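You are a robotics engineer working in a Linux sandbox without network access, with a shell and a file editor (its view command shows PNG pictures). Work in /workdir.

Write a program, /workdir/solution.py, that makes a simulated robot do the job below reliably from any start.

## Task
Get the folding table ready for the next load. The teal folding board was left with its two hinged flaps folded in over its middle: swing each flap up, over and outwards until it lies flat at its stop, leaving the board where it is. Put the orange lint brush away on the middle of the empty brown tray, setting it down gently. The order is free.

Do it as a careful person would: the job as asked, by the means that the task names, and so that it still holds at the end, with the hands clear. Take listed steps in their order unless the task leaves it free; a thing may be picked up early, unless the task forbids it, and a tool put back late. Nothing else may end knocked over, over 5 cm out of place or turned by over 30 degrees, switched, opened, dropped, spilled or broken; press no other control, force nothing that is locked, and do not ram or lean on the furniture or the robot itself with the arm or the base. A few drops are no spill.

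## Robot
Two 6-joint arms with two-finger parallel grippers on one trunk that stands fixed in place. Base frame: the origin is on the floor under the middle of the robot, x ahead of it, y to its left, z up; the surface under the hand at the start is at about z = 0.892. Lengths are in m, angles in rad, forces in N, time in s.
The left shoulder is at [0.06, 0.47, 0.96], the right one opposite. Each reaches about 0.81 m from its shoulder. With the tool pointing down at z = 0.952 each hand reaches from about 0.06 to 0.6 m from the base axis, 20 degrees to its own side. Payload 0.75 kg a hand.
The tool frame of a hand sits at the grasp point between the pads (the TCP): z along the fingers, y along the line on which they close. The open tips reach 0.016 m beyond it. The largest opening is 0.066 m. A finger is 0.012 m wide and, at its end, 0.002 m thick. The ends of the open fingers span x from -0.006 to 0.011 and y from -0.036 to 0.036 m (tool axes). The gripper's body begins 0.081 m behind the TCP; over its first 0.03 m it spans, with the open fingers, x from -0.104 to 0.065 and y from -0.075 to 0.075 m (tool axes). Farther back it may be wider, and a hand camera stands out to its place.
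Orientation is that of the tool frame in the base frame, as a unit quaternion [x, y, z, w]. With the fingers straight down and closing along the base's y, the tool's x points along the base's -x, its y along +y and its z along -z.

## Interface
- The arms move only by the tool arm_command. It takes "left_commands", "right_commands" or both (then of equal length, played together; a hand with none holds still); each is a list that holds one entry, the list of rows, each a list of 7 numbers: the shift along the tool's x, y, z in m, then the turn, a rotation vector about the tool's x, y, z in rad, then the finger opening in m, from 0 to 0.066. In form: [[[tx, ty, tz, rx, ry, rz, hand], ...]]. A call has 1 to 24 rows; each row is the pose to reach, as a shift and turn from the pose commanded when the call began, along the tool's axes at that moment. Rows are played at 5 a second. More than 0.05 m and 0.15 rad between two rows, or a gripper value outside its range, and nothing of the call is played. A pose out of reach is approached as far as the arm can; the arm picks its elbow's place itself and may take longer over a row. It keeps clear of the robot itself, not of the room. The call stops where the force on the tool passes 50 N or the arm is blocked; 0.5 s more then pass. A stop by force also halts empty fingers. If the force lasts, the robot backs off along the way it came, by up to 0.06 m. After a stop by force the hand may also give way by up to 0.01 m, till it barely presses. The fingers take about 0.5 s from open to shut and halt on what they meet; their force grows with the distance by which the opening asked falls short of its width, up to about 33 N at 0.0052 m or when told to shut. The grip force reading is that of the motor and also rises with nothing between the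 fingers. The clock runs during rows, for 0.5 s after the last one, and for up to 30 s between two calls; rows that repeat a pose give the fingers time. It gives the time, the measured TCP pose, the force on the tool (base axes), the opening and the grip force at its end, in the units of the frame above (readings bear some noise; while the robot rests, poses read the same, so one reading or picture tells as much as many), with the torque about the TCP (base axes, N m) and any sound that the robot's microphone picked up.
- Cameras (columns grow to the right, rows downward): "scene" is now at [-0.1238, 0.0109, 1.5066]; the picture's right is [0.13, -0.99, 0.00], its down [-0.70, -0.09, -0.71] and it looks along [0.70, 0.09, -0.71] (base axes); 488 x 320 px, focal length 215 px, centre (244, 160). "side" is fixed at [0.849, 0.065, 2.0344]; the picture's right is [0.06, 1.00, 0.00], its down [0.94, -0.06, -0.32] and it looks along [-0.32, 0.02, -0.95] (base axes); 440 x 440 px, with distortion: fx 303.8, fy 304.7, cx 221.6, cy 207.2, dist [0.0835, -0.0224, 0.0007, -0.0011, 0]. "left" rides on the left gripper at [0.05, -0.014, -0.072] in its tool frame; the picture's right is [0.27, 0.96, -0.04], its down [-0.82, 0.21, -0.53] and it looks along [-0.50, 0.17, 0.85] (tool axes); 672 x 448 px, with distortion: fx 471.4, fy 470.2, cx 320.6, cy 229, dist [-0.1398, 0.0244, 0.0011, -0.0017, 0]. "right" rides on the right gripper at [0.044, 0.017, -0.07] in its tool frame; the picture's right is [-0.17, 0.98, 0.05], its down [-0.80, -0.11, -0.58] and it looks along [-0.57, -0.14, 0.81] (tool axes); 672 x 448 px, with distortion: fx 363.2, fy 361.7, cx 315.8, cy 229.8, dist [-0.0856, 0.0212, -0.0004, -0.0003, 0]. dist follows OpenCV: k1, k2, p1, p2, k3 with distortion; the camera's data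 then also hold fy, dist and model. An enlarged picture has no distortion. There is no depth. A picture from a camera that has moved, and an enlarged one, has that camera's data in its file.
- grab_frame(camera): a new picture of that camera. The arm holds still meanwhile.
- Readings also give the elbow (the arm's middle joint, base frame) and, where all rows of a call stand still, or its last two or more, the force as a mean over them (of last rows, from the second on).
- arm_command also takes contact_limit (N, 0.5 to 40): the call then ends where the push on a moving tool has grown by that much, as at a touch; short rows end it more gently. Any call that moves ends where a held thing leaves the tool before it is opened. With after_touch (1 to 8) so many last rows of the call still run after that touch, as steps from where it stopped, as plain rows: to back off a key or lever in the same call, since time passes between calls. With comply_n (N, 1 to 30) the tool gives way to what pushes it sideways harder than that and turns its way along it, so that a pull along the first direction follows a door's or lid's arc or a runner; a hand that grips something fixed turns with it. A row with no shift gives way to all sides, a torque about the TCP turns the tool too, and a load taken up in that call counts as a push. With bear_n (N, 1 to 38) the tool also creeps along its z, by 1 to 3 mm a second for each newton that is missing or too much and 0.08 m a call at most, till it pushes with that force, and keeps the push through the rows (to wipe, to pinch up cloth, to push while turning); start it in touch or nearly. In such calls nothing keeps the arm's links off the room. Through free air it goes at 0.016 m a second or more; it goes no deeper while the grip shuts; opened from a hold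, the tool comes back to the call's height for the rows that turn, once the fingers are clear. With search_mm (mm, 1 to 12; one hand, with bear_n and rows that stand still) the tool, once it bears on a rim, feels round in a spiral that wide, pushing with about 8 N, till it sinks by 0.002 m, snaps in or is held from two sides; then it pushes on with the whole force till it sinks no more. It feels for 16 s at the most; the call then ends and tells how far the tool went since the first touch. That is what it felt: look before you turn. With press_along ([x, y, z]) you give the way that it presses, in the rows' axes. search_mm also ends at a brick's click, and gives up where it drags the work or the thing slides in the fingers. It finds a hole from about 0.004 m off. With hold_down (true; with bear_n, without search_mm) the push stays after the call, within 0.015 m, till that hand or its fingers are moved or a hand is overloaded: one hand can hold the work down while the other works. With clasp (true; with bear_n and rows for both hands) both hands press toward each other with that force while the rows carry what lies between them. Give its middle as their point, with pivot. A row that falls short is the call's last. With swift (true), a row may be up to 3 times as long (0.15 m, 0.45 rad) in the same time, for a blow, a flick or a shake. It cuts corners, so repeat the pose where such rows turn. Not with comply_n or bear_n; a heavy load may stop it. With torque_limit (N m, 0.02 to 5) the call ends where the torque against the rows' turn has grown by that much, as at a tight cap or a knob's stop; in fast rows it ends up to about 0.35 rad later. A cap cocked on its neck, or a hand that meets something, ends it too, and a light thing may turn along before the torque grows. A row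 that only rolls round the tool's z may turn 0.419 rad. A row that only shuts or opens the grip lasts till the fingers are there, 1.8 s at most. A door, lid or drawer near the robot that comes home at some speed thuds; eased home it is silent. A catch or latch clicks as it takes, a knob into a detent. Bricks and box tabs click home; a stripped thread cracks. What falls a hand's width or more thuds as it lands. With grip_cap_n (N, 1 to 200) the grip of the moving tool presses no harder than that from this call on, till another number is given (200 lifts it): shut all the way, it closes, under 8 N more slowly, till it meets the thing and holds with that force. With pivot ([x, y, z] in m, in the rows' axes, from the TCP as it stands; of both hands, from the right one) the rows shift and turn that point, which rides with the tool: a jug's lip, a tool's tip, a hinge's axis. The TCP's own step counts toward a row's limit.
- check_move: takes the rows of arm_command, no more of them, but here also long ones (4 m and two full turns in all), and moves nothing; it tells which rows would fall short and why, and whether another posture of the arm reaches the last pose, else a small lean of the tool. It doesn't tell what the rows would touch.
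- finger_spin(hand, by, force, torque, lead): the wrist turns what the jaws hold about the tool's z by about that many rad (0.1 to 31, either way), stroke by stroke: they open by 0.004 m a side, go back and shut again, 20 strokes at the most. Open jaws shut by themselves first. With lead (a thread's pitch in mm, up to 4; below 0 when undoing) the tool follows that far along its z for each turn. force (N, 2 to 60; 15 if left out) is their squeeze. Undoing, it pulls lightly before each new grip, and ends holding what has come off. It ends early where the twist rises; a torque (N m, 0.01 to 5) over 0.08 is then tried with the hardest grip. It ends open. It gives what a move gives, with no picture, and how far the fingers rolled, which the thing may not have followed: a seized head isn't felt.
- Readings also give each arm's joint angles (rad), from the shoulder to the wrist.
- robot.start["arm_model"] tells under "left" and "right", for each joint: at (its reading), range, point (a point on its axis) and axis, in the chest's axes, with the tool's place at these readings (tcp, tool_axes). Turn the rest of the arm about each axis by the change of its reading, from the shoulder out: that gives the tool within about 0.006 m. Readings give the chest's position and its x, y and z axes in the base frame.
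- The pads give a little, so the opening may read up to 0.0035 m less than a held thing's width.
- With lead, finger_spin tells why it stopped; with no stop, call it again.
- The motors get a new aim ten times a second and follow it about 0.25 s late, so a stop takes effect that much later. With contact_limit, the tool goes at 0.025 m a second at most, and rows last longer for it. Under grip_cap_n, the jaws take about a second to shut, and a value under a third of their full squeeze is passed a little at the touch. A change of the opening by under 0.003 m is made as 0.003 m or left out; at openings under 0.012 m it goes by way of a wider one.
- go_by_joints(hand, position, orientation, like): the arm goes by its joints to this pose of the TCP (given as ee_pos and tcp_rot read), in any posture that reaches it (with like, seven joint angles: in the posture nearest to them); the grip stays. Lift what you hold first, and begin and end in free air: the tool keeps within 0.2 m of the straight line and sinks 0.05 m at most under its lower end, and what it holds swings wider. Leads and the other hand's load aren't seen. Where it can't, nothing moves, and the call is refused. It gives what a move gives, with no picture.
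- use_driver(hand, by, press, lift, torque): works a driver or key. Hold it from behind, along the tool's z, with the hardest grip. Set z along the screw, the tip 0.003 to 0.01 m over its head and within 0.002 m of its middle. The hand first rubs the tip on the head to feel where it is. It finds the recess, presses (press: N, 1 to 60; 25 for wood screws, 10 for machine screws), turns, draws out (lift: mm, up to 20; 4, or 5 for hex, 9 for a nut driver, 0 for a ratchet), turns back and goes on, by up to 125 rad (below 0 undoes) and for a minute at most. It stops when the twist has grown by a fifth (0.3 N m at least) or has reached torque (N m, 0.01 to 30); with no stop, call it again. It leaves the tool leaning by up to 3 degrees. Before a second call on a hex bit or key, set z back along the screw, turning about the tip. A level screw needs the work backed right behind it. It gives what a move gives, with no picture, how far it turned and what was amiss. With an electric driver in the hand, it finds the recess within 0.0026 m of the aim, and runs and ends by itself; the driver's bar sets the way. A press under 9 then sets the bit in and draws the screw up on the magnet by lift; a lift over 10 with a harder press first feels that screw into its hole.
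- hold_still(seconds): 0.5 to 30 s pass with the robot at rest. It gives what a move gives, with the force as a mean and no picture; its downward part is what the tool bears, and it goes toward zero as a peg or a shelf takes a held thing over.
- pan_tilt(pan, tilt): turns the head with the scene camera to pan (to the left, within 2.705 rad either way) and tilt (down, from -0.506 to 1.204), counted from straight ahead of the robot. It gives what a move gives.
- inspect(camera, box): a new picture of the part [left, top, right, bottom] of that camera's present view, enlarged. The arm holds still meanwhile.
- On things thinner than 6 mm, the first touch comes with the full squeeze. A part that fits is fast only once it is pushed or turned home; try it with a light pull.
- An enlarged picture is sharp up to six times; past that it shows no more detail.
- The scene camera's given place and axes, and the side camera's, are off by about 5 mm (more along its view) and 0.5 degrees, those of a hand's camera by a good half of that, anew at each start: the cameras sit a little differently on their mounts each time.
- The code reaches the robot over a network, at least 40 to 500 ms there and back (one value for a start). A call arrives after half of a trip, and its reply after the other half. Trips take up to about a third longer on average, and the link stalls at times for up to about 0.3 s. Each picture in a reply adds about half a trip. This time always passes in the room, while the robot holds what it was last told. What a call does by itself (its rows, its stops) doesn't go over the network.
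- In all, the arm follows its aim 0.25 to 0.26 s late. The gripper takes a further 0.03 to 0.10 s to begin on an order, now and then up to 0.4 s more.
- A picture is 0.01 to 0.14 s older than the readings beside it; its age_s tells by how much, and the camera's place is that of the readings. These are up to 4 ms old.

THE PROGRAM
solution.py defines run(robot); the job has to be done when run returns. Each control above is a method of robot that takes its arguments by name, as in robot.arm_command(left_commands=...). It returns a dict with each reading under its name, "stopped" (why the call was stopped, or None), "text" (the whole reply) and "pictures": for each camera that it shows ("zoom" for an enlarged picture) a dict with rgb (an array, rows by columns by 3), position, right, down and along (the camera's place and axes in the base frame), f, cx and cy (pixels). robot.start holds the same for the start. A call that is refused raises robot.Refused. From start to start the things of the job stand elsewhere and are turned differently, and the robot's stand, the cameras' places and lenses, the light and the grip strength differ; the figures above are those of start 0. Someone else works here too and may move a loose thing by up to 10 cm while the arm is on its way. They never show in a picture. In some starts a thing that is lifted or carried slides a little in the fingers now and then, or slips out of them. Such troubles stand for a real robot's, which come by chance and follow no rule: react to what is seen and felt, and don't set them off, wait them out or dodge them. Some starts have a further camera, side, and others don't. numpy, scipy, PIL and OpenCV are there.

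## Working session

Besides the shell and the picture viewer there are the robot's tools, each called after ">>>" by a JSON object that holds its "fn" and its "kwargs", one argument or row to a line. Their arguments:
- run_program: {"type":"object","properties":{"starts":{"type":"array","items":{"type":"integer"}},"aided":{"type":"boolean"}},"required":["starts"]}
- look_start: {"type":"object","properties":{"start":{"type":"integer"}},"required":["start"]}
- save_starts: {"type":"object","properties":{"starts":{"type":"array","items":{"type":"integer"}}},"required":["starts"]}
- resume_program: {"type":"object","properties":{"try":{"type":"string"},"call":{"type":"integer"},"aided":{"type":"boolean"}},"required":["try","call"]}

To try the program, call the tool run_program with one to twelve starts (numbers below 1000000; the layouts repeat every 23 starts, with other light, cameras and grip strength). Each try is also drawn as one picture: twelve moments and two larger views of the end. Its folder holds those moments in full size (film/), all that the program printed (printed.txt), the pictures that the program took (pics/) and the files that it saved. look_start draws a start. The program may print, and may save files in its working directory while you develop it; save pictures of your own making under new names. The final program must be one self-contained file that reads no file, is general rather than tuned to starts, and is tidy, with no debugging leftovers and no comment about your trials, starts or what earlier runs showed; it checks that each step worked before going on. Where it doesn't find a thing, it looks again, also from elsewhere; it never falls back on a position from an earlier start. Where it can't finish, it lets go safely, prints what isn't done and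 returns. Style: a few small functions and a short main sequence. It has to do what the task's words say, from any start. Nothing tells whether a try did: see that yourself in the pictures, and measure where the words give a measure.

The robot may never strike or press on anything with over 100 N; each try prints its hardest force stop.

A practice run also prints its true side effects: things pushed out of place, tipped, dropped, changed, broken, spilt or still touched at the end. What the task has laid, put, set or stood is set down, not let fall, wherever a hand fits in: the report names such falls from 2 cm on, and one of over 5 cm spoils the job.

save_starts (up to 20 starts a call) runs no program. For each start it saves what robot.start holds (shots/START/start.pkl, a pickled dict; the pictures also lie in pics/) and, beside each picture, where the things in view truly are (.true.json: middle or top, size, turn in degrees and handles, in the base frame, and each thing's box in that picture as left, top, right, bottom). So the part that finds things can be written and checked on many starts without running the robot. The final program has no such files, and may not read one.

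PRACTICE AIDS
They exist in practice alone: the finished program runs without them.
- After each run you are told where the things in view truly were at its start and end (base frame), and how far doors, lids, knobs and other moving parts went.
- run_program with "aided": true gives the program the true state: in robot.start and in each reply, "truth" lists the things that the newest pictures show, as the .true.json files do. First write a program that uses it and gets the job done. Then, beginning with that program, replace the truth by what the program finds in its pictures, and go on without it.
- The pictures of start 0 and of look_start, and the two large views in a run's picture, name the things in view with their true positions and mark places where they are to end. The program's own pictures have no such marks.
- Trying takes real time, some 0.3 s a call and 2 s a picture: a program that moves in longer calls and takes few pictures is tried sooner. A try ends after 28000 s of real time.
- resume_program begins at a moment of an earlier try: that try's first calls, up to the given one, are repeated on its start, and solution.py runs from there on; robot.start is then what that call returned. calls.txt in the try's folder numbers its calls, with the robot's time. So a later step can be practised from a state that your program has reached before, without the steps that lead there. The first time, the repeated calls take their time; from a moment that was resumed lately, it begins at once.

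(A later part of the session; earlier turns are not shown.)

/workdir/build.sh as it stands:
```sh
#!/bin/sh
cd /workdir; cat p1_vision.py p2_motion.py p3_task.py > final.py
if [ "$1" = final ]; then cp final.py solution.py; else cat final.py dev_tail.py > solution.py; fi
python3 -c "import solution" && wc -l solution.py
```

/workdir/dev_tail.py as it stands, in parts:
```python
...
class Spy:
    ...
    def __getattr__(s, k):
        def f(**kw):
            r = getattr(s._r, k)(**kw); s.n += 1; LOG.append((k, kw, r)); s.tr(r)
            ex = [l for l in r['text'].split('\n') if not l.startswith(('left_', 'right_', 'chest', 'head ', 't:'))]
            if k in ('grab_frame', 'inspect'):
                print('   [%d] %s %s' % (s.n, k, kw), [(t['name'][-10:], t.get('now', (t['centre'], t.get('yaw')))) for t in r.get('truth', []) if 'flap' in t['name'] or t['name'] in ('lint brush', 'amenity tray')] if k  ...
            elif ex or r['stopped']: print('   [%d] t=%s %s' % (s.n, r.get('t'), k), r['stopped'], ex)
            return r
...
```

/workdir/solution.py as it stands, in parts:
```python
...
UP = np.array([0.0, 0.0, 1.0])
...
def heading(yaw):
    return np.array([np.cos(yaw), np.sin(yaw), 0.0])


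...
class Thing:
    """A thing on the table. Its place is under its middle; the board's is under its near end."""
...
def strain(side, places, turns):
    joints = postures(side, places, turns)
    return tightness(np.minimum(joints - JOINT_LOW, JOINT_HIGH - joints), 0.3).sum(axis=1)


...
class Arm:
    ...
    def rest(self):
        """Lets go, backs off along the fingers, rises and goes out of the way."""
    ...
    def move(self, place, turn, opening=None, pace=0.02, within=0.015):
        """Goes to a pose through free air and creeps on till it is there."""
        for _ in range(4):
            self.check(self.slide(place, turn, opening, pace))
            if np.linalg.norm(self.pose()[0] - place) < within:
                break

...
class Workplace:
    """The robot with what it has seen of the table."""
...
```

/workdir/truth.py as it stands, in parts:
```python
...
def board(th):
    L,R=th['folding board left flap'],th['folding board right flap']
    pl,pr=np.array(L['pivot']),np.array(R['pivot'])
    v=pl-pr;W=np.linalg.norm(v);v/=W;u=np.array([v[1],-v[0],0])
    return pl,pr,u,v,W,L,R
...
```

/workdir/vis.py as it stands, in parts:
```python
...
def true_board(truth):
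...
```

```bash
cd /workdir && sed -i "s/startswith(('left_', 'right_', 'chest'/startswith(('left', 'right', 'chest'/" dev_tail.py; cat > lg.sh <<'E'
#!/bin/sh
# lg.sh run  : compact log
grep -v "joints allow.*\]\"\]$" /workdir/runs/$1/printed.txt | sed -e 's/ways \[[^]]*\] //' -e 's/trim \[[^]]*\] //' -e 's/\["[a-z]* joints allow[^"]*",//' -e 's/  */ /g' | grep -v "grab_frame {'camera': 'scene'}" | cut -c1-210
E
chmod +x lg.sh; ./lg.sh 005_start0; echo; ./lg.sh 005_start1 | head -50
```

```text
 match board [0.5779 0.3698 0.9013] yaw 1.9 size 0.1638 flaps 161.2 140.7 cost 0.6 share 1.00
 [4] inspect {'camera': 'scene', 'box': [152, 57, 233, 150]} [('right flap', 140.8), (' left flap', 160.0), ('lint brush', ([0.512, 0.216, 0.911], -95.0)), ('enity tray', ([0.409, -0.02, 0.899], 145.0))]
 match board [0.5756 0.3731 0.9013] yaw 1.8 size 0.1643 flaps 175.2 138.8 cost 5.8 share 0.99
 [5] t=8.3 l to [0.458 0.382 1.086] err mm [0.1 0.7 1. ] w 0.0659 F [2.1, 1.0, 7.1] 
 [6] grab_frame {'camera': 'left'} [('right flap', 140.8), (' left flap', 160.0), ('lint brush', ([0.512, 0.216, 0.911], -95.0)), ('enity tray', ([0.409, -0.02, 0.899], 145.0))]
 slip mm [0.0538 0.8341 0.294 ] share 0.98
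ALIGN left shift mm [1.4 1.7 3.8] turn deg [ 1.35 -2.82 -1.34] table 0.8923 cost 14.0 share 0.94
 [7] t=11.5 l to [0.344 0.41 1.181] err mm [ 1.7 0. -3.4] w 0.0659 F [8.8, -0.8, 9.3] 
 match tray [ 0.4135 -0.0175 0.8923] yaw -34.1 size 0.2220 cost 3.6 share 1.00
 [10] inspect {'camera': 'scene', 'box': [223, 137, 313, 215]} [('right flap', 140.8), (' left flap', 160.0), ('lint brush', ([0.512, 0.216, 0.911], -95.0)), ('enity tray', ([0.409, -0.02, 0.899], 145.0))]
 match tray [ 0.4135 -0.0178 0.8923] yaw -34.1 size 0.2218 cost 6.9 share 0.99
 match brush [0.5231 0.2206 0.8923] yaw 86.4 size 0.1244 cost 9.1 share 1.00
 [12] inspect {'camera': 'scene', 'box': [185, 127, 241, 164]} [('right flap', 140.8), (' left flap', 160.0), ('lint brush', ([0.512, 0.216, 0.911], -95.0)), ('enity tray', ([0.409, -0.02, 0.899], 145.0))]
 match brush [0.5165 0.2196 0.8923] yaw 85.9 size 0.1300 cost 7.0 share 0.97
PLAN grasp tray 0.14 left [3.1416 0. 2.8416]
 [14] t=23.2 l to [0.518 0.237 1.056] err mm [-0.4 0.3 1.2] w 0.0659 F [-23.2, 9.6, -11.4] 
 [15] t=25.5 l to [0.518 0.237 0.976] err mm [ 0.7 -1.2 -1.5] w 0.0659 F [3.2, -0.6, 6.0] 
 [16] grab_frame {'camera': 'left'} [('right flap', 140.8), (' left flap', 160.0), ('lint brush', ([0.512, 0.216, 0.911], -95.0)), ('enity tray', ([0.409, -0.02, 0.899], 145.0))]
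 slip mm [0.213 0.7414 1.5082] share 0.62
 match brush [0.5142 0.2171 0.8923] yaw 84.9 size 0.1330 cost 3.2 share 1.00
 [17] t=27.3 l to [0.517 0.231 0.957] err mm [-0.4 1.5 -1.5] w 0.0659 F [6.0, -1.7, 5.5] 
 [18] t=28.8 arm_command stopped in row 4 (left hand): the force on the tool changed by as much as was asked; the commanded pose now lies on the row's line, as far along as the tool got "stopped in row 4 (left 
 [18] t=28.8 l to [0.517 0.22 0.919] err mm [-0.4 11.8 32.1] w 0.0659 F [-7.1, 2.2, -3.8] {'contact_limit': 5}
 [19] t=30.2 arm_command stopped in row 3 (left hand): the force on the tool changed by as much as was asked; the commanded pose now lies on the row's line, as far along as the tool got "stopped in row 3 (left 
 [19] t=30.2 l to [0.517 0.22 0.919] err mm [-0.9 11.6 32.2] w 0.0659 F [-3.4, 0.7, -0.9] {'contact_limit': 5}
 [20] t=31.4 arm_command stopped in row 2 (left hand): the force on the tool changed by as much as was asked; the commanded pose now lies on the row's line, as far along as the tool got "stopped in row 2 (left 
 [20] t=31.4 l to [0.517 0.22 0.919] err mm [-0.9 11.6 32.2] w 0.0659 F [-6.6, 1.9, -2.2] {'contact_limit': 5}
Looking again, because the fingers did not get down beside the brush.
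 [21] t=34.3 l to [0.453 0.271 1.109] err mm [0.2 3.9 9.9] w 0.0659 F [17.8, -6.9, 8.0] 
 match tray [ 0.4137 -0.0176 0.8923] yaw -34.2 size 0.2227 cost 1.0 share 1.00
 [24] inspect {'camera': 'scene', 'box': [223, 137, 314, 215]} [('right flap', 140.8), (' left flap', 160.0), ('lint brush', ([0.512, 0.216, 0.911], -95.0)), ('enity tray', ([0.409, -0.02, 0.899], 145.0))]
 match tray [ 0.4135 -0.0177 0.8923] yaw -34.1 size 0.2218 cost 6.9 share 0.98
 match brush [0.523 0.2207 0.8923] yaw 86.3 size 0.1253 cost 9.1 share 1.00
 [26] inspect {'camera': 'scene', 'box': [185, 127, 241, 164]} [('right flap', 140.8), (' left flap', 160.0), ('lint brush', ([0.512, 0.216, 0.911], -95.0)), ('enity tray', ([0.409, -0.02, 0.899], 145.0))]
 match brush [0.5165 0.2196 0.8923] yaw 85.9 size 0.1300 cost 6.9 share 0.97
PLAN grasp tray 0.14 left [3.1416 0. 2.8416]
 [28] t=45.7 l to [0.518 0.237 1.056] err mm [-0.3 0.5 1.3] w 0.0659 F [-23.7, 8.5, -10.6] 
 [29] t=48.1 l to [0.518 0.237 0.976] err mm [ 1.2 -1.4 -0.1] w 0.0659 F [3.0, -1.3, 6.0] 
 [30] grab_frame {'camera': 'left'} [('right flap', 140.8), (' left flap', 160.0), ('lint brush', ([0.512, 0.216, 0.911], -95.0)), ('enity tray', ([0.409, -0.02, 0.899], 145.0))]
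 slip mm [-0.5117 0.8101 1.1065] share 0.65
 match brush [0.5166 0.2191 0.8923] yaw 84.9 size 0.1336 cost 3.3 share 1.00
 [31] t=49.9 l to [0.517 0.231 0.957] err mm [-0.4 1.9 -0.5] w 0.0659 F [3.6, -1.0, 5.7] 
 [32] t=53.5 l to [0.516 0.22 0.919] err mm [-0.3 -0.6 0.5] w 0.0659 F [4.2, -0.6, 5.8] {'contact_limit': 5}
 [34] t=57.0 l to [0.516 0.22 0.954] err mm [-0.9 -0.4 -5.1] w 0.0468 F [-0.2, -0.1, -9.1] 
 [35] t=58.5 l to [0.487 0.218 0.949] err mm [1.8 1.2 0.5] w 0.0468 F [20.8, -8.3, 0.1] 
 [37] t=66.2 l to [ 0.414 -0.018 0.954] err mm [-2.8 -0.6 3.8] w 0.0468 F [-15.7, 25.3, -6.9] 
 [38] t=67.1 l to [ 0.414 -0.018 0.954] err mm [-0.6 -2. 0.1] w 0.0468 F [-16.8, 23.7, -7.1] 
 match tray [ 0.4124 -0.0166 0.8923] yaw -34.0 size 0.2199 cost 9.2 share 0.95
 [40] inspect {'camera': 'scene', 'box': [224, 138, 313, 215]} [('right flap', 140.8), (' left flap', 160.0), ('lint brush', ([0.404, -0.029, 0.949], -35.0)), ('enity tray', ([0.409, -0.02, 0.899], 145.0))]
 match tray [ 0.4133 -0.0176 0.8923] yaw -34.1 size 0.2216 cost 24.4 share 0.93
 [41] t=69.2 arm_command stopped in row 3 (left hand): the force on the tool changed by as much as was asked; the commanded pose now lies on the row's line, as far along as the tool got "stopped in row 3 (left 
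 [41] t=69.2 l to [ 0.413 -0.02 0.907] err mm [ 1.2 1.2 52.8] w 0.0468 F [-15.7, 23.8, -7.4] {'contact_limit': 5}
 [42] t=70.6 arm_command stopped in row 3 (left hand): the force on the tool changed by as much as was asked; the commanded pose now lies on the row's line, as far along as the tool got "stopped in row 3 (left 
 [42] t=70.6 l to [ 0.413 -0.02 0.907] err mm [ 3.2 1.6 52.5] w 0.0468 F [3.5, -3.8, 1.3] {'contact_limit': 5}
 [43] t=71.8 arm_command stopped in row 2 (left hand): the force on the tool changed by as much as was asked; the commanded pose now lies on the row's line, as far along as the tool got "stopped in row 2 (left 
 [43] t=71.8 l to [ 0.413 -0.02 0.907] err mm [ 3.5 1.8 47.7] w 0.0468 F [-2.1, 1.5, -2.1] {'contact_limit': 5}
 [45] t=76.6 l to [0.367 0.043 1.137] err mm [-4.2 4.6 15.3] w 0.0659 F [12.0, -15.6, 8.7] 
 match tray [ 0.4137 -0.0173 0.8923] yaw -34.1 size 0.2224 cost 1.0 share 1.00
 [48] inspect {'camera': 'scene', 'box': [223, 137, 313, 215]} [('right flap', 140.8), (' left flap', 160.0), ('lint brush', ([0.405, -0.029, 0.916], -32.0)), ('enity tray', ([0.409, -0.02, 0.899], 145.0))]
 match tray [ 0.4135 -0.0176 0.8923] yaw -34.0 size 0.2218 cost 6.9 share 0.98
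 match failed: the brush is not where it was
 match brush [ 0.42 -0.0287 0.8923] yaw -31.8 size 0.1267 cost 1.1 share 1.00
 [50] inspect {'camera': 'scene', 'box': [246, 145, 299, 196]} [('right flap', 140.8), (' left flap', 160.0), ('lint brush', ([0.405, -0.029, 0.916], -32.0)), ('enity tray', ([0.409, -0.02, 0.899], 145.0))]
 match brush [ 0.416 -0.0277 0.8923] yaw -31.6 size 0.1304 cost 3.7 share 1.00
 match board [0.5883 0.3762 0.8923] yaw 1.8 size 0.1673 flaps 170.6 141.7 cost 0.7 share 1.00
 [52] inspect {'camera': 'scene', 'box': [152, 57, 233, 150]} [('right flap', 140.8), (' left flap', 160.0), ('lint brush', ([0.405, -0.029, 0.916], -32.0)), ('enity tray', ([0.409, -0.02, 0.899], 145.0))]
 match board [0.586 0.3785 0.8923] yaw 1.7 size 0.1668 flaps 175.9 138.8 cost 5.7 share 0.99
PLAN swing right left 1 [139. 0.] 1.73
PLAN swing right left -1 [139. 0.] 5.14
PLAN swing right left 1 [139. 94.] 0.04
PLAN swing right left -1 [139. 94.] 0.16
 [53] t=89.5 l to [0.469 0.387 1.077] err mm [-1. 0.5 0.2] w 0.0659 F [0.8, 0.1, 7.3] 
 [54] grab_frame {'camera': 'left'} [('right flap', 140.8), (' left flap', 160.0), ('lint brush', ([0.405, -0.029, 0.916], -32.0)), ('enity tray', ([0.409, -0.02, 0.899], 145.0))]
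 slip mm [0.0133 1.2804 0.1968] share 0.96
ALIGN left shift mm [1.6 1.8 3. ] turn deg [ 1.26 -2.9 -1.32] table 0.8923 cost 14.2 share 0.95
 [55] t=95.5 l to [0.591 0.413 1.061] err mm [ 1.1 0.5 -0.5] w 0.0659 F [-25.3, -2.0, -10.1] 
 [56] grab_frame {'camera': 'left'} [('right flap', 140.8), (' left flap', 160.0), ('lint brush', ([0.405, -0.029, 0.916], -32.0)), ('enity tray', ([0.409, -0.02, 0.899], 145.0))]
 slip mm [-0.2962 1.0748 0.6499] share 1.00
ALIGN left shift mm [ 1.8 3.7 -0.1] turn deg [ 1.72 -2.79 0.34] table 0.8923 cost 3.7 share 0.99
 [57] t=98.1 l to [0.597 0.397 1.005] err mm [ 1.4 -0.2 0.9] w 0.0410 F [4.5, 0.4, 6.1] 
 [58] t=100.2 l to [0.603 0.373 0.985] err mm [-0.3 0.5 -0.6] w 0.0410 F [4.1, 0.9, 5.3] 
 [59] t=103.2 l to [0.602 0.345 1.011] err mm [-0.4 0.8 -3. ] w 0.0216 F [4.5, 0.7, -5.9] 
 [60] t=106.1 l to [0.602 0.287 1.021] err mm [ 1.1 -2.6 2.3] w 0.0220 F [-8.4, 3.6, -1.3] 
 [61] t=109.4 l to [0.604 0.233 0.998] err mm [-1.4 -1.1 1.3] w 0.0310 F [3.2, -2.2, 6.7] 
 [62] t=112.6 l to [0.607 0.198 0.95 ] err mm [-0.6 1.3 -1.4] w 0.0403 F [3.9, -2.9, 6.1] 
 [63] t=115.7 l to [0.618 0.194 0.927] err mm [-0.2 0.2 0.1] w 0.0583 F [-15.1, 10.8, -0.4] 
 [64] t=116.6 l to [0.618 0.194 0.927] err mm [0. 0.4 0.3] w 0.0583 F [-15.7, 10.8, 0.5] 
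 [65] t=120.0 arm_command None 'heard: thud']
 [65] t=120.0 l to [0.587 0.181 0.927] err mm [ 1.5 -1.7 -2.9] w 0.0583 F [19.7, -15.4, -2.1] 
 [67] t=124.5 l to [0.506 0.206 1.083] err mm [-2.4 2.2 0. ] w 0.0659 F [14.3, -12.8, 4.4] 
 match board [0.588 0.376 0.8923] yaw 2.5 size 0.1647 flaps 159.8 -0.7 cost 7.2 share 0.99
 [70] inspect {'camera': 'scene', 'box': [152, 63, 251, 152]} [('right flap', -0.0), (' left flap', 160.0), ('lint brush', ([0.405, -0.029, 0.916], -32.0)), ('enity tray', ([0.409, -0.02, 0.899], 145.0))]
 match board [0.5862 0.3767 0.8923] yaw 1.8 size 0.1658 flaps 158.9 0.6 cost 34.4 share 0.88
PLAN swing left left 1 [159. 0.] 3.64
PLAN swing left left -1 [159. 0.] 2.21
PLAN swing left left 1 [159. 94.] 0.20
PLAN swing left left -1 [159. 94.] 0.27
 [71] t=137.7 l to [0.469 0.385 1.077] err mm [-1. 1.1 1.3] w 0.0659 F [1.7, 0.5, 6.7] 
 [72] grab_frame {'camera': 'left'} [('right flap', -0.0), (' left flap', 160.0), ('lint brush', ([0.405, -0.029, 0.916], -32.0)), ('enity tray', ([0.409, -0.02, 0.899], 145.0))]
 slip mm [-0.3275 0.7881 0.0808] share 0.99
ALIGN left shift mm [0.6 3.8 4.3] turn deg [ 0.86 -2.79 -1.17] table 0.8923 cost 60.3 share 0.88
 [73] t=142.7 l to [0.545 0.309 1.004] err mm [-0.6 -3. -2.8] w 0.0659 F [-12.3, 8.6, -0.4] 
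 [74] grab_frame {'camera': 'left'} [('right flap', -0.0), (' left flap', 160.0), ('lint brush', ([0.405, -0.029, 0.916], -32.0)), ('enity tray', ([0.409, -0.02, 0.899], 145.0))]
 slip mm [0.4084 0.4448 0.9876] share 1.00
ALIGN left shift mm [-0.8 -4.4 4.7] turn deg [ 0.36 -0.84 -3.18] table 0.8923 cost 53.0 share 0.90
 [75] t=145.3 l to [0.57 0.33 0.961] err mm [-0.3 -0.3 -0.4] w 0.0436 F [1.8, -1.8, 5.2] 
 [76] t=148.1 l to [0.599 0.36 0.95 ] err mm [0.9 2. 0.8] w 0.0436 F [-15.4, 7.9, 1.9] 
 [77] t=151.6 l to [0.598 0.395 0.997] err mm [-0.6 -1.7 -2.8] w 0.0288 F [0.5, -0.8, -7.3] 
 [78] t=154.8 l to [0.593 0.469 1.021] err mm [-0.4 0.8 0.3] w 0.0191 F [15.1, -1.0, 0.2] 
 [79] t=158.2 l to [0.593 0.523 0.998] err mm [-1.1 2. 0.9] w 0.0281 F [-7.0, -1.9, 0.3] 
 [80] t=162.0 l to [0.596 0.557 0.949] err mm [1.1 2.5 2.5] w 0.0410 F [4.2, 1.2, 5.8] 
 [81] t=165.1 arm_command None 'heard: thud']
 [81] t=165.1 l to [0.607 0.562 0.927] err mm [-1.1 6.6 1.4] w 0.0565 F [-16.4, -0.3, 3.2] 
 [82] t=166.4 l to [0.607 0.562 0.927] err mm [0.5 2.9 1.9] w 0.0565 F [-18.6, 0.8, 3.4] 
 [83] t=167.6 l to [0.607 0.562 0.927] err mm [0.3 2.5 1.2] w 0.0562 F [-0.2, 10.9, 9.8] 
 [84] t=170.9 l to [0.575 0.572 0.927] err mm [ 3.9 -12. 2.1] w 0.0554 F [19.6, 4.3, -1.5] 
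 [86] t=175.4 l to [0.476 0.547 1.053] err mm [-0.4 1.3 -8.5] w 0.0655 F [14.7, 4.0, 0.3] 
 match board [0.5919 0.3648 0.8923] yaw 3.7 size 0.1669 flaps -3.3 -0.6 cost 5.6 share 1.00
 [89] inspect {'camera': 'scene', 'box': [129, 71, 252, 151]} [('right flap', -0.0), (' left flap', -0.0), ('lint brush', ([0.405, -0.029, 0.916], -32.0)), ('enity tray', ([0.409, -0.02, 0.899], 145.0))]
 match board [0.5904 0.3631 0.8923] yaw 3.4 size 0.1669 flaps -2.0 0.1 cost 31.9 share 0.90

 match board [0.5517 0.0902 0.826 ] yaw 2.0 size 0.1421 flaps 162.6 141.7 cost 3.4 share 1.00
 [4] inspect {'camera': 'scene', 'box': [214, 82, 273, 173]} [('right flap', 140.8), (' left flap', 160.0), ('lint brush', ([0.442, -0.004, 0.819], 172.0)), ('enity tray', ([0.442, -0.182, 0.808], -172.0))]
 match board [0.5501 0.0903 0.826 ] yaw 2.0 size 0.1418 flaps 159.0 140.0 cost 1.4 share 1.00
 [6] t=13.3 l to [0.437 0.121 1.011] err mm [ 0.1 -0.9 -0.7] w 0.0660 F [-10.5, 13.0, -2.9] 
 [7] grab_frame {'camera': 'left'} [('right flap', 140.8), (' left flap', 160.0), ('lint brush', ([0.442, -0.004, 0.819], 172.0)), ('enity tray', ([0.442, -0.182, 0.808], -172.0))]
 slip mm [-0.9535 2.4474 -3.5775] share 0.87
ALIGN left shift mm [-3.4 -4.3 -3.9] turn deg [ 1.7 -1.37 -1.54] table 0.8000 cost 3.7 share 1.00
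 [8] t=16.5 l to [0.355 0.185 1.139] err mm [-0.2 -1.7 -2.6] w 0.0660 F [8.6, -10.7, 6.9] 
 match tray [ 0.4339 -0.1831 0.8 ] yaw 7.8 size 0.1996 cost 0.8 share 1.00
 [11] inspect {'camera': 'scene', 'box': [275, 158, 343, 224]} [('right flap', 140.8), (' left flap', 160.0), ('lint brush', ([0.442, -0.004, 0.819], 172.0)), ('enity tray', ([0.442, -0.182, 0.808], -172.0))]
 match tray [ 0.434 -0.1831 0.8 ] yaw 7.8 size 0.1999 cost 5.4 share 0.99
 match brush [ 0.4355 -0.0052 0.8 ] yaw -8.4 size 0.1186 cost 1.7 share 1.00
 [13] inspect {'camera': 'scene', 'box': [242, 158, 282, 208]} [('right flap', 140.8), (' left flap', 160.0), ('lint brush', ([0.442, -0.004, 0.819], 172.0)), ('enity tray', ([0.442, -0.182, 0.808], -172.0))]
 match brush [ 0.4367 -0.0052 0.8 ] yaw -8.0 size 0.1171 cost 2.2 share 1.00
PLAN grasp tray 0.18 right [-0. 0. 2.8416]
 [15] t=30.2 r to [0.436 0.045 0.958] err mm [-1.1 -0.6 1.1] w 0.0660 F [-10.1, -18.2, -1.4] 
 [16] grab_frame {'camera': 'right'} [('right flap', 140.8), (' left flap', 160.0), ('lint brush', ([0.442, -0.004, 0.819], 172.0)), ('enity tray', ([0.442, -0.182, 0.808], -172.0))]
 slip mm [ 4.0167 1.6595 -3.1506] share 0.83
ALIGN right shift mm [-7.9 0.2 -0.5] turn deg [-0.22 0.08 2.83] table 0.8000 cost 3.6 share 0.99
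 [17] t=34.5 r to [ 0.406 -0.024 0.908] err mm [0.8 1.6 2. ] w 0.0660 F [-16.1, -23.9, -3.9] 
 [18] t=36.9 r to [ 0.419 -0.003 0.881] err mm [ 0.4 -3. -8.4] w 0.0660 F [17.3, 28.9, -1.3] 
 [19] t=37.9 r to [ 0.419 -0.003 0.881] err mm [ 0.7 -0.8 1.3] w 0.0660 F [1.4, 0.8, -7.8] 
 [20] grab_frame {'camera': 'right'} [('right flap', 140.8), (' left flap', 160.0), ('lint brush', ([0.442, -0.004, 0.819], 172.0)), ('enity tray', ([0.442, -0.182, 0.808], -172.0))]
 slip mm [ 3.7773 1.1331 -1.7027] share 0.58
 match brush [ 0.4388 -0.0083 0.8 ] yaw -8.5 size 0.1174 cost 2.1 share 1.00
 [21] t=39.6 r to [ 0.425 -0.004 0.862] err mm [-2.2 0.6 5.9] w 0.0660 F [1.1, 3.1, 6.1] 
 [22] t=40.5 r to [ 0.425 -0.004 0.862] err mm [0.3 0.7 0.7] w 0.0660 F [-14.9, -20.4, 1.8] 
 [23] t=42.5 arm_command stopped in row 7 (right hand): the force on the tool changed by as much as was asked; the commanded pose now lies on the row's line, as far along as the tool got "stopped in row 7 (righ
 [23] t=42.5 r to [ 0.437 -0.005 0.824] err mm [-4.5 3.5 27.8] w 0.0660 F [-11.7, -16.6, -2.3] {'contact_limit': 5}
 [24] t=43.9 arm_command stopped in row 4 (right hand): the force on the tool changed by as much as was asked; the commanded pose now lies on the row's line, as far along as the tool got "stopped in row 4 (righ
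 [24] t=43.9 r to [ 0.437 -0.005 0.824] err mm [-4.2 4. 28.5] w 0.0660 F [-5.5, -8.2, -0.8] {'contact_limit': 5}
 [25] t=45.1 arm_command stopped in row 3 (right hand): the force on the tool changed by as much as was asked; the commanded pose now lies on the row's line, as far along as the tool got "stopped in row 3 (righ
 [25] t=45.1 r to [ 0.437 -0.005 0.824] err mm [-4.2 4. 28.5] w 0.0660 F [-9.7, -15.3, -2.4] {'contact_limit': 5}
Looking again, because the fingers did not get down beside the brush.
 [26] t=48.1 r to [ 0.392 -0.035 1.042] err mm [-6.8 3.4 10. ] w 0.0660 F [14.2, 20.4, 5.2] 
 match tray [ 0.4339 -0.1831 0.8 ] yaw 7.8 size 0.1996 cost 0.8 share 1.00
 [29] inspect {'camera': 'scene', 'box': [275, 158, 343, 224]} [('right flap', 140.8), (' left flap', 160.0), ('lint brush', ([0.442, -0.004, 0.819], 172.0)), ('enity tray', ([0.442, -0.182, 0.808], -172.0))]
 match tray [ 0.434 -0.1831 0.8 ] yaw 7.8 size 0.1999 cost 5.3 share 0.99
 match brush [ 0.4356 -0.0053 0.8 ] yaw -8.2 size 0.1184 cost 1.8 share 1.00
 [31] inspect {'camera': 'scene', 'box': [242, 158, 282, 208]} [('right flap', 140.8), (' left flap', 160.0), ('lint brush', ([0.442, -0.004, 0.819], 172.0)), ('enity tray', ([0.442, -0.182, 0.808], -172.0))]
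 match brush [ 0.4368 -0.0051 0.8 ] yaw -8.0 size 0.1171 cost 2.2 share 1.00
PLAN grasp tray 0.18 right [ 3.1416 0. -2.8416]
 [34] t=63.5 r to [ 0.419 -0.003 0.961] err mm [1.1 1. 1.9] w 0.0660 F [-15.0, -23.7, -6.8] 
 [35] t=66.0 r to [ 0.419 -0.003 0.881] err mm [-2.1 -1.6 0.8] w 0.0660 F [2.7, 2.8, 5.5] 
 [36] grab_frame {'camera': 'right'} [('right flap', 140.8), (' left flap', 160.0), ('lint brush', ([0.442, -0.004, 0.819], 172.0)), ('enity tray', ([0.442, -0.182, 0.808], -172.0))]
 slip mm [ 1.9834 -0.7663 5.543 ] share 0.48
 match brush [ 0.4351 -0.0027 0.8 ] yaw -8.2 size 0.1117 cost 3.2 share 1.00
 [37] t=67.6 r to [ 0.425 -0.003 0.862] err mm [1.5 0.4 2.4] w 0.0660 F [-7.6, -9.8, 2.6] 
 [38] t=68.8 arm_command stopped in row 3 (right hand): the force on the tool changed by as much as was asked; the commanded pose now lies on the row's line, as far along as the tool got "stopped in row 3 (righ
 [38] t=68.8 r to [ 0.437 -0.005 0.824] err mm [-10.7 1.3 35.2] w 0.0660 F [-0.5, -2.9, -1.7] {'contact_limit': 5}
```

View /workdir/runs/005_start0/film.png

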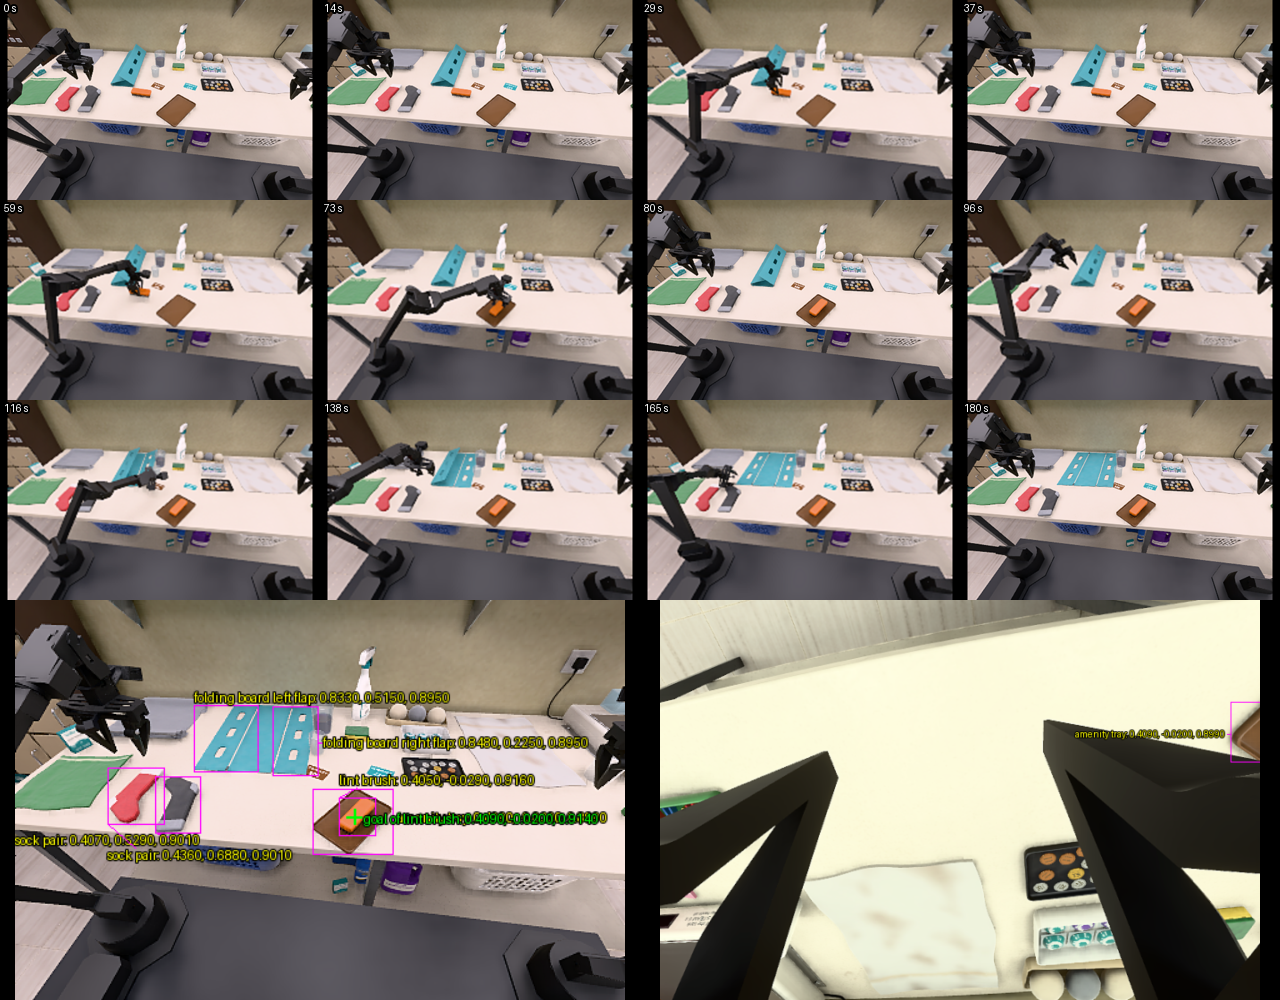

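```bash
cd /workdir && cat > probe_cal.py <<'E'

def _run(robot):
    import sys; sys.path.insert(0, '/workdir'); from vis import true_board
    work = Workplace(robot); robot.grab_frame(camera='scene'); board = Thing('board', *true_board(LAST)); rng = np.random.default_rng(1)
    for side, arm in work.arms.items():
        n = 0
        for _ in range(3000):
            yaw, dip, roll, d = rng.uniform([-1.3, 0.6, -1.9, 0.13], [1.3, 1.4, 1.9, 0.3])
            turn = Rotation.from_euler('ZYZ', [yaw, np.pi / 2 + dip, roll]); place = board.place + 0.02 * UP - d * turn.apply([-0.2, 0, 1])
            if strain(side, place, turn)[0] > 0.5 or place[2] < board.place[2] + 0.13 or (place - board.place) @ heading(board.yaw) > -0.02: continue
            arm.move(place, turn, pace=0.03, within=1); robot.grab_frame(camera=side); n += 1
            if n == 14: break
        arm.rest()
E
./build.sh; cat probe_cal.py >> solution.py
```

```text
771 solution.py
```

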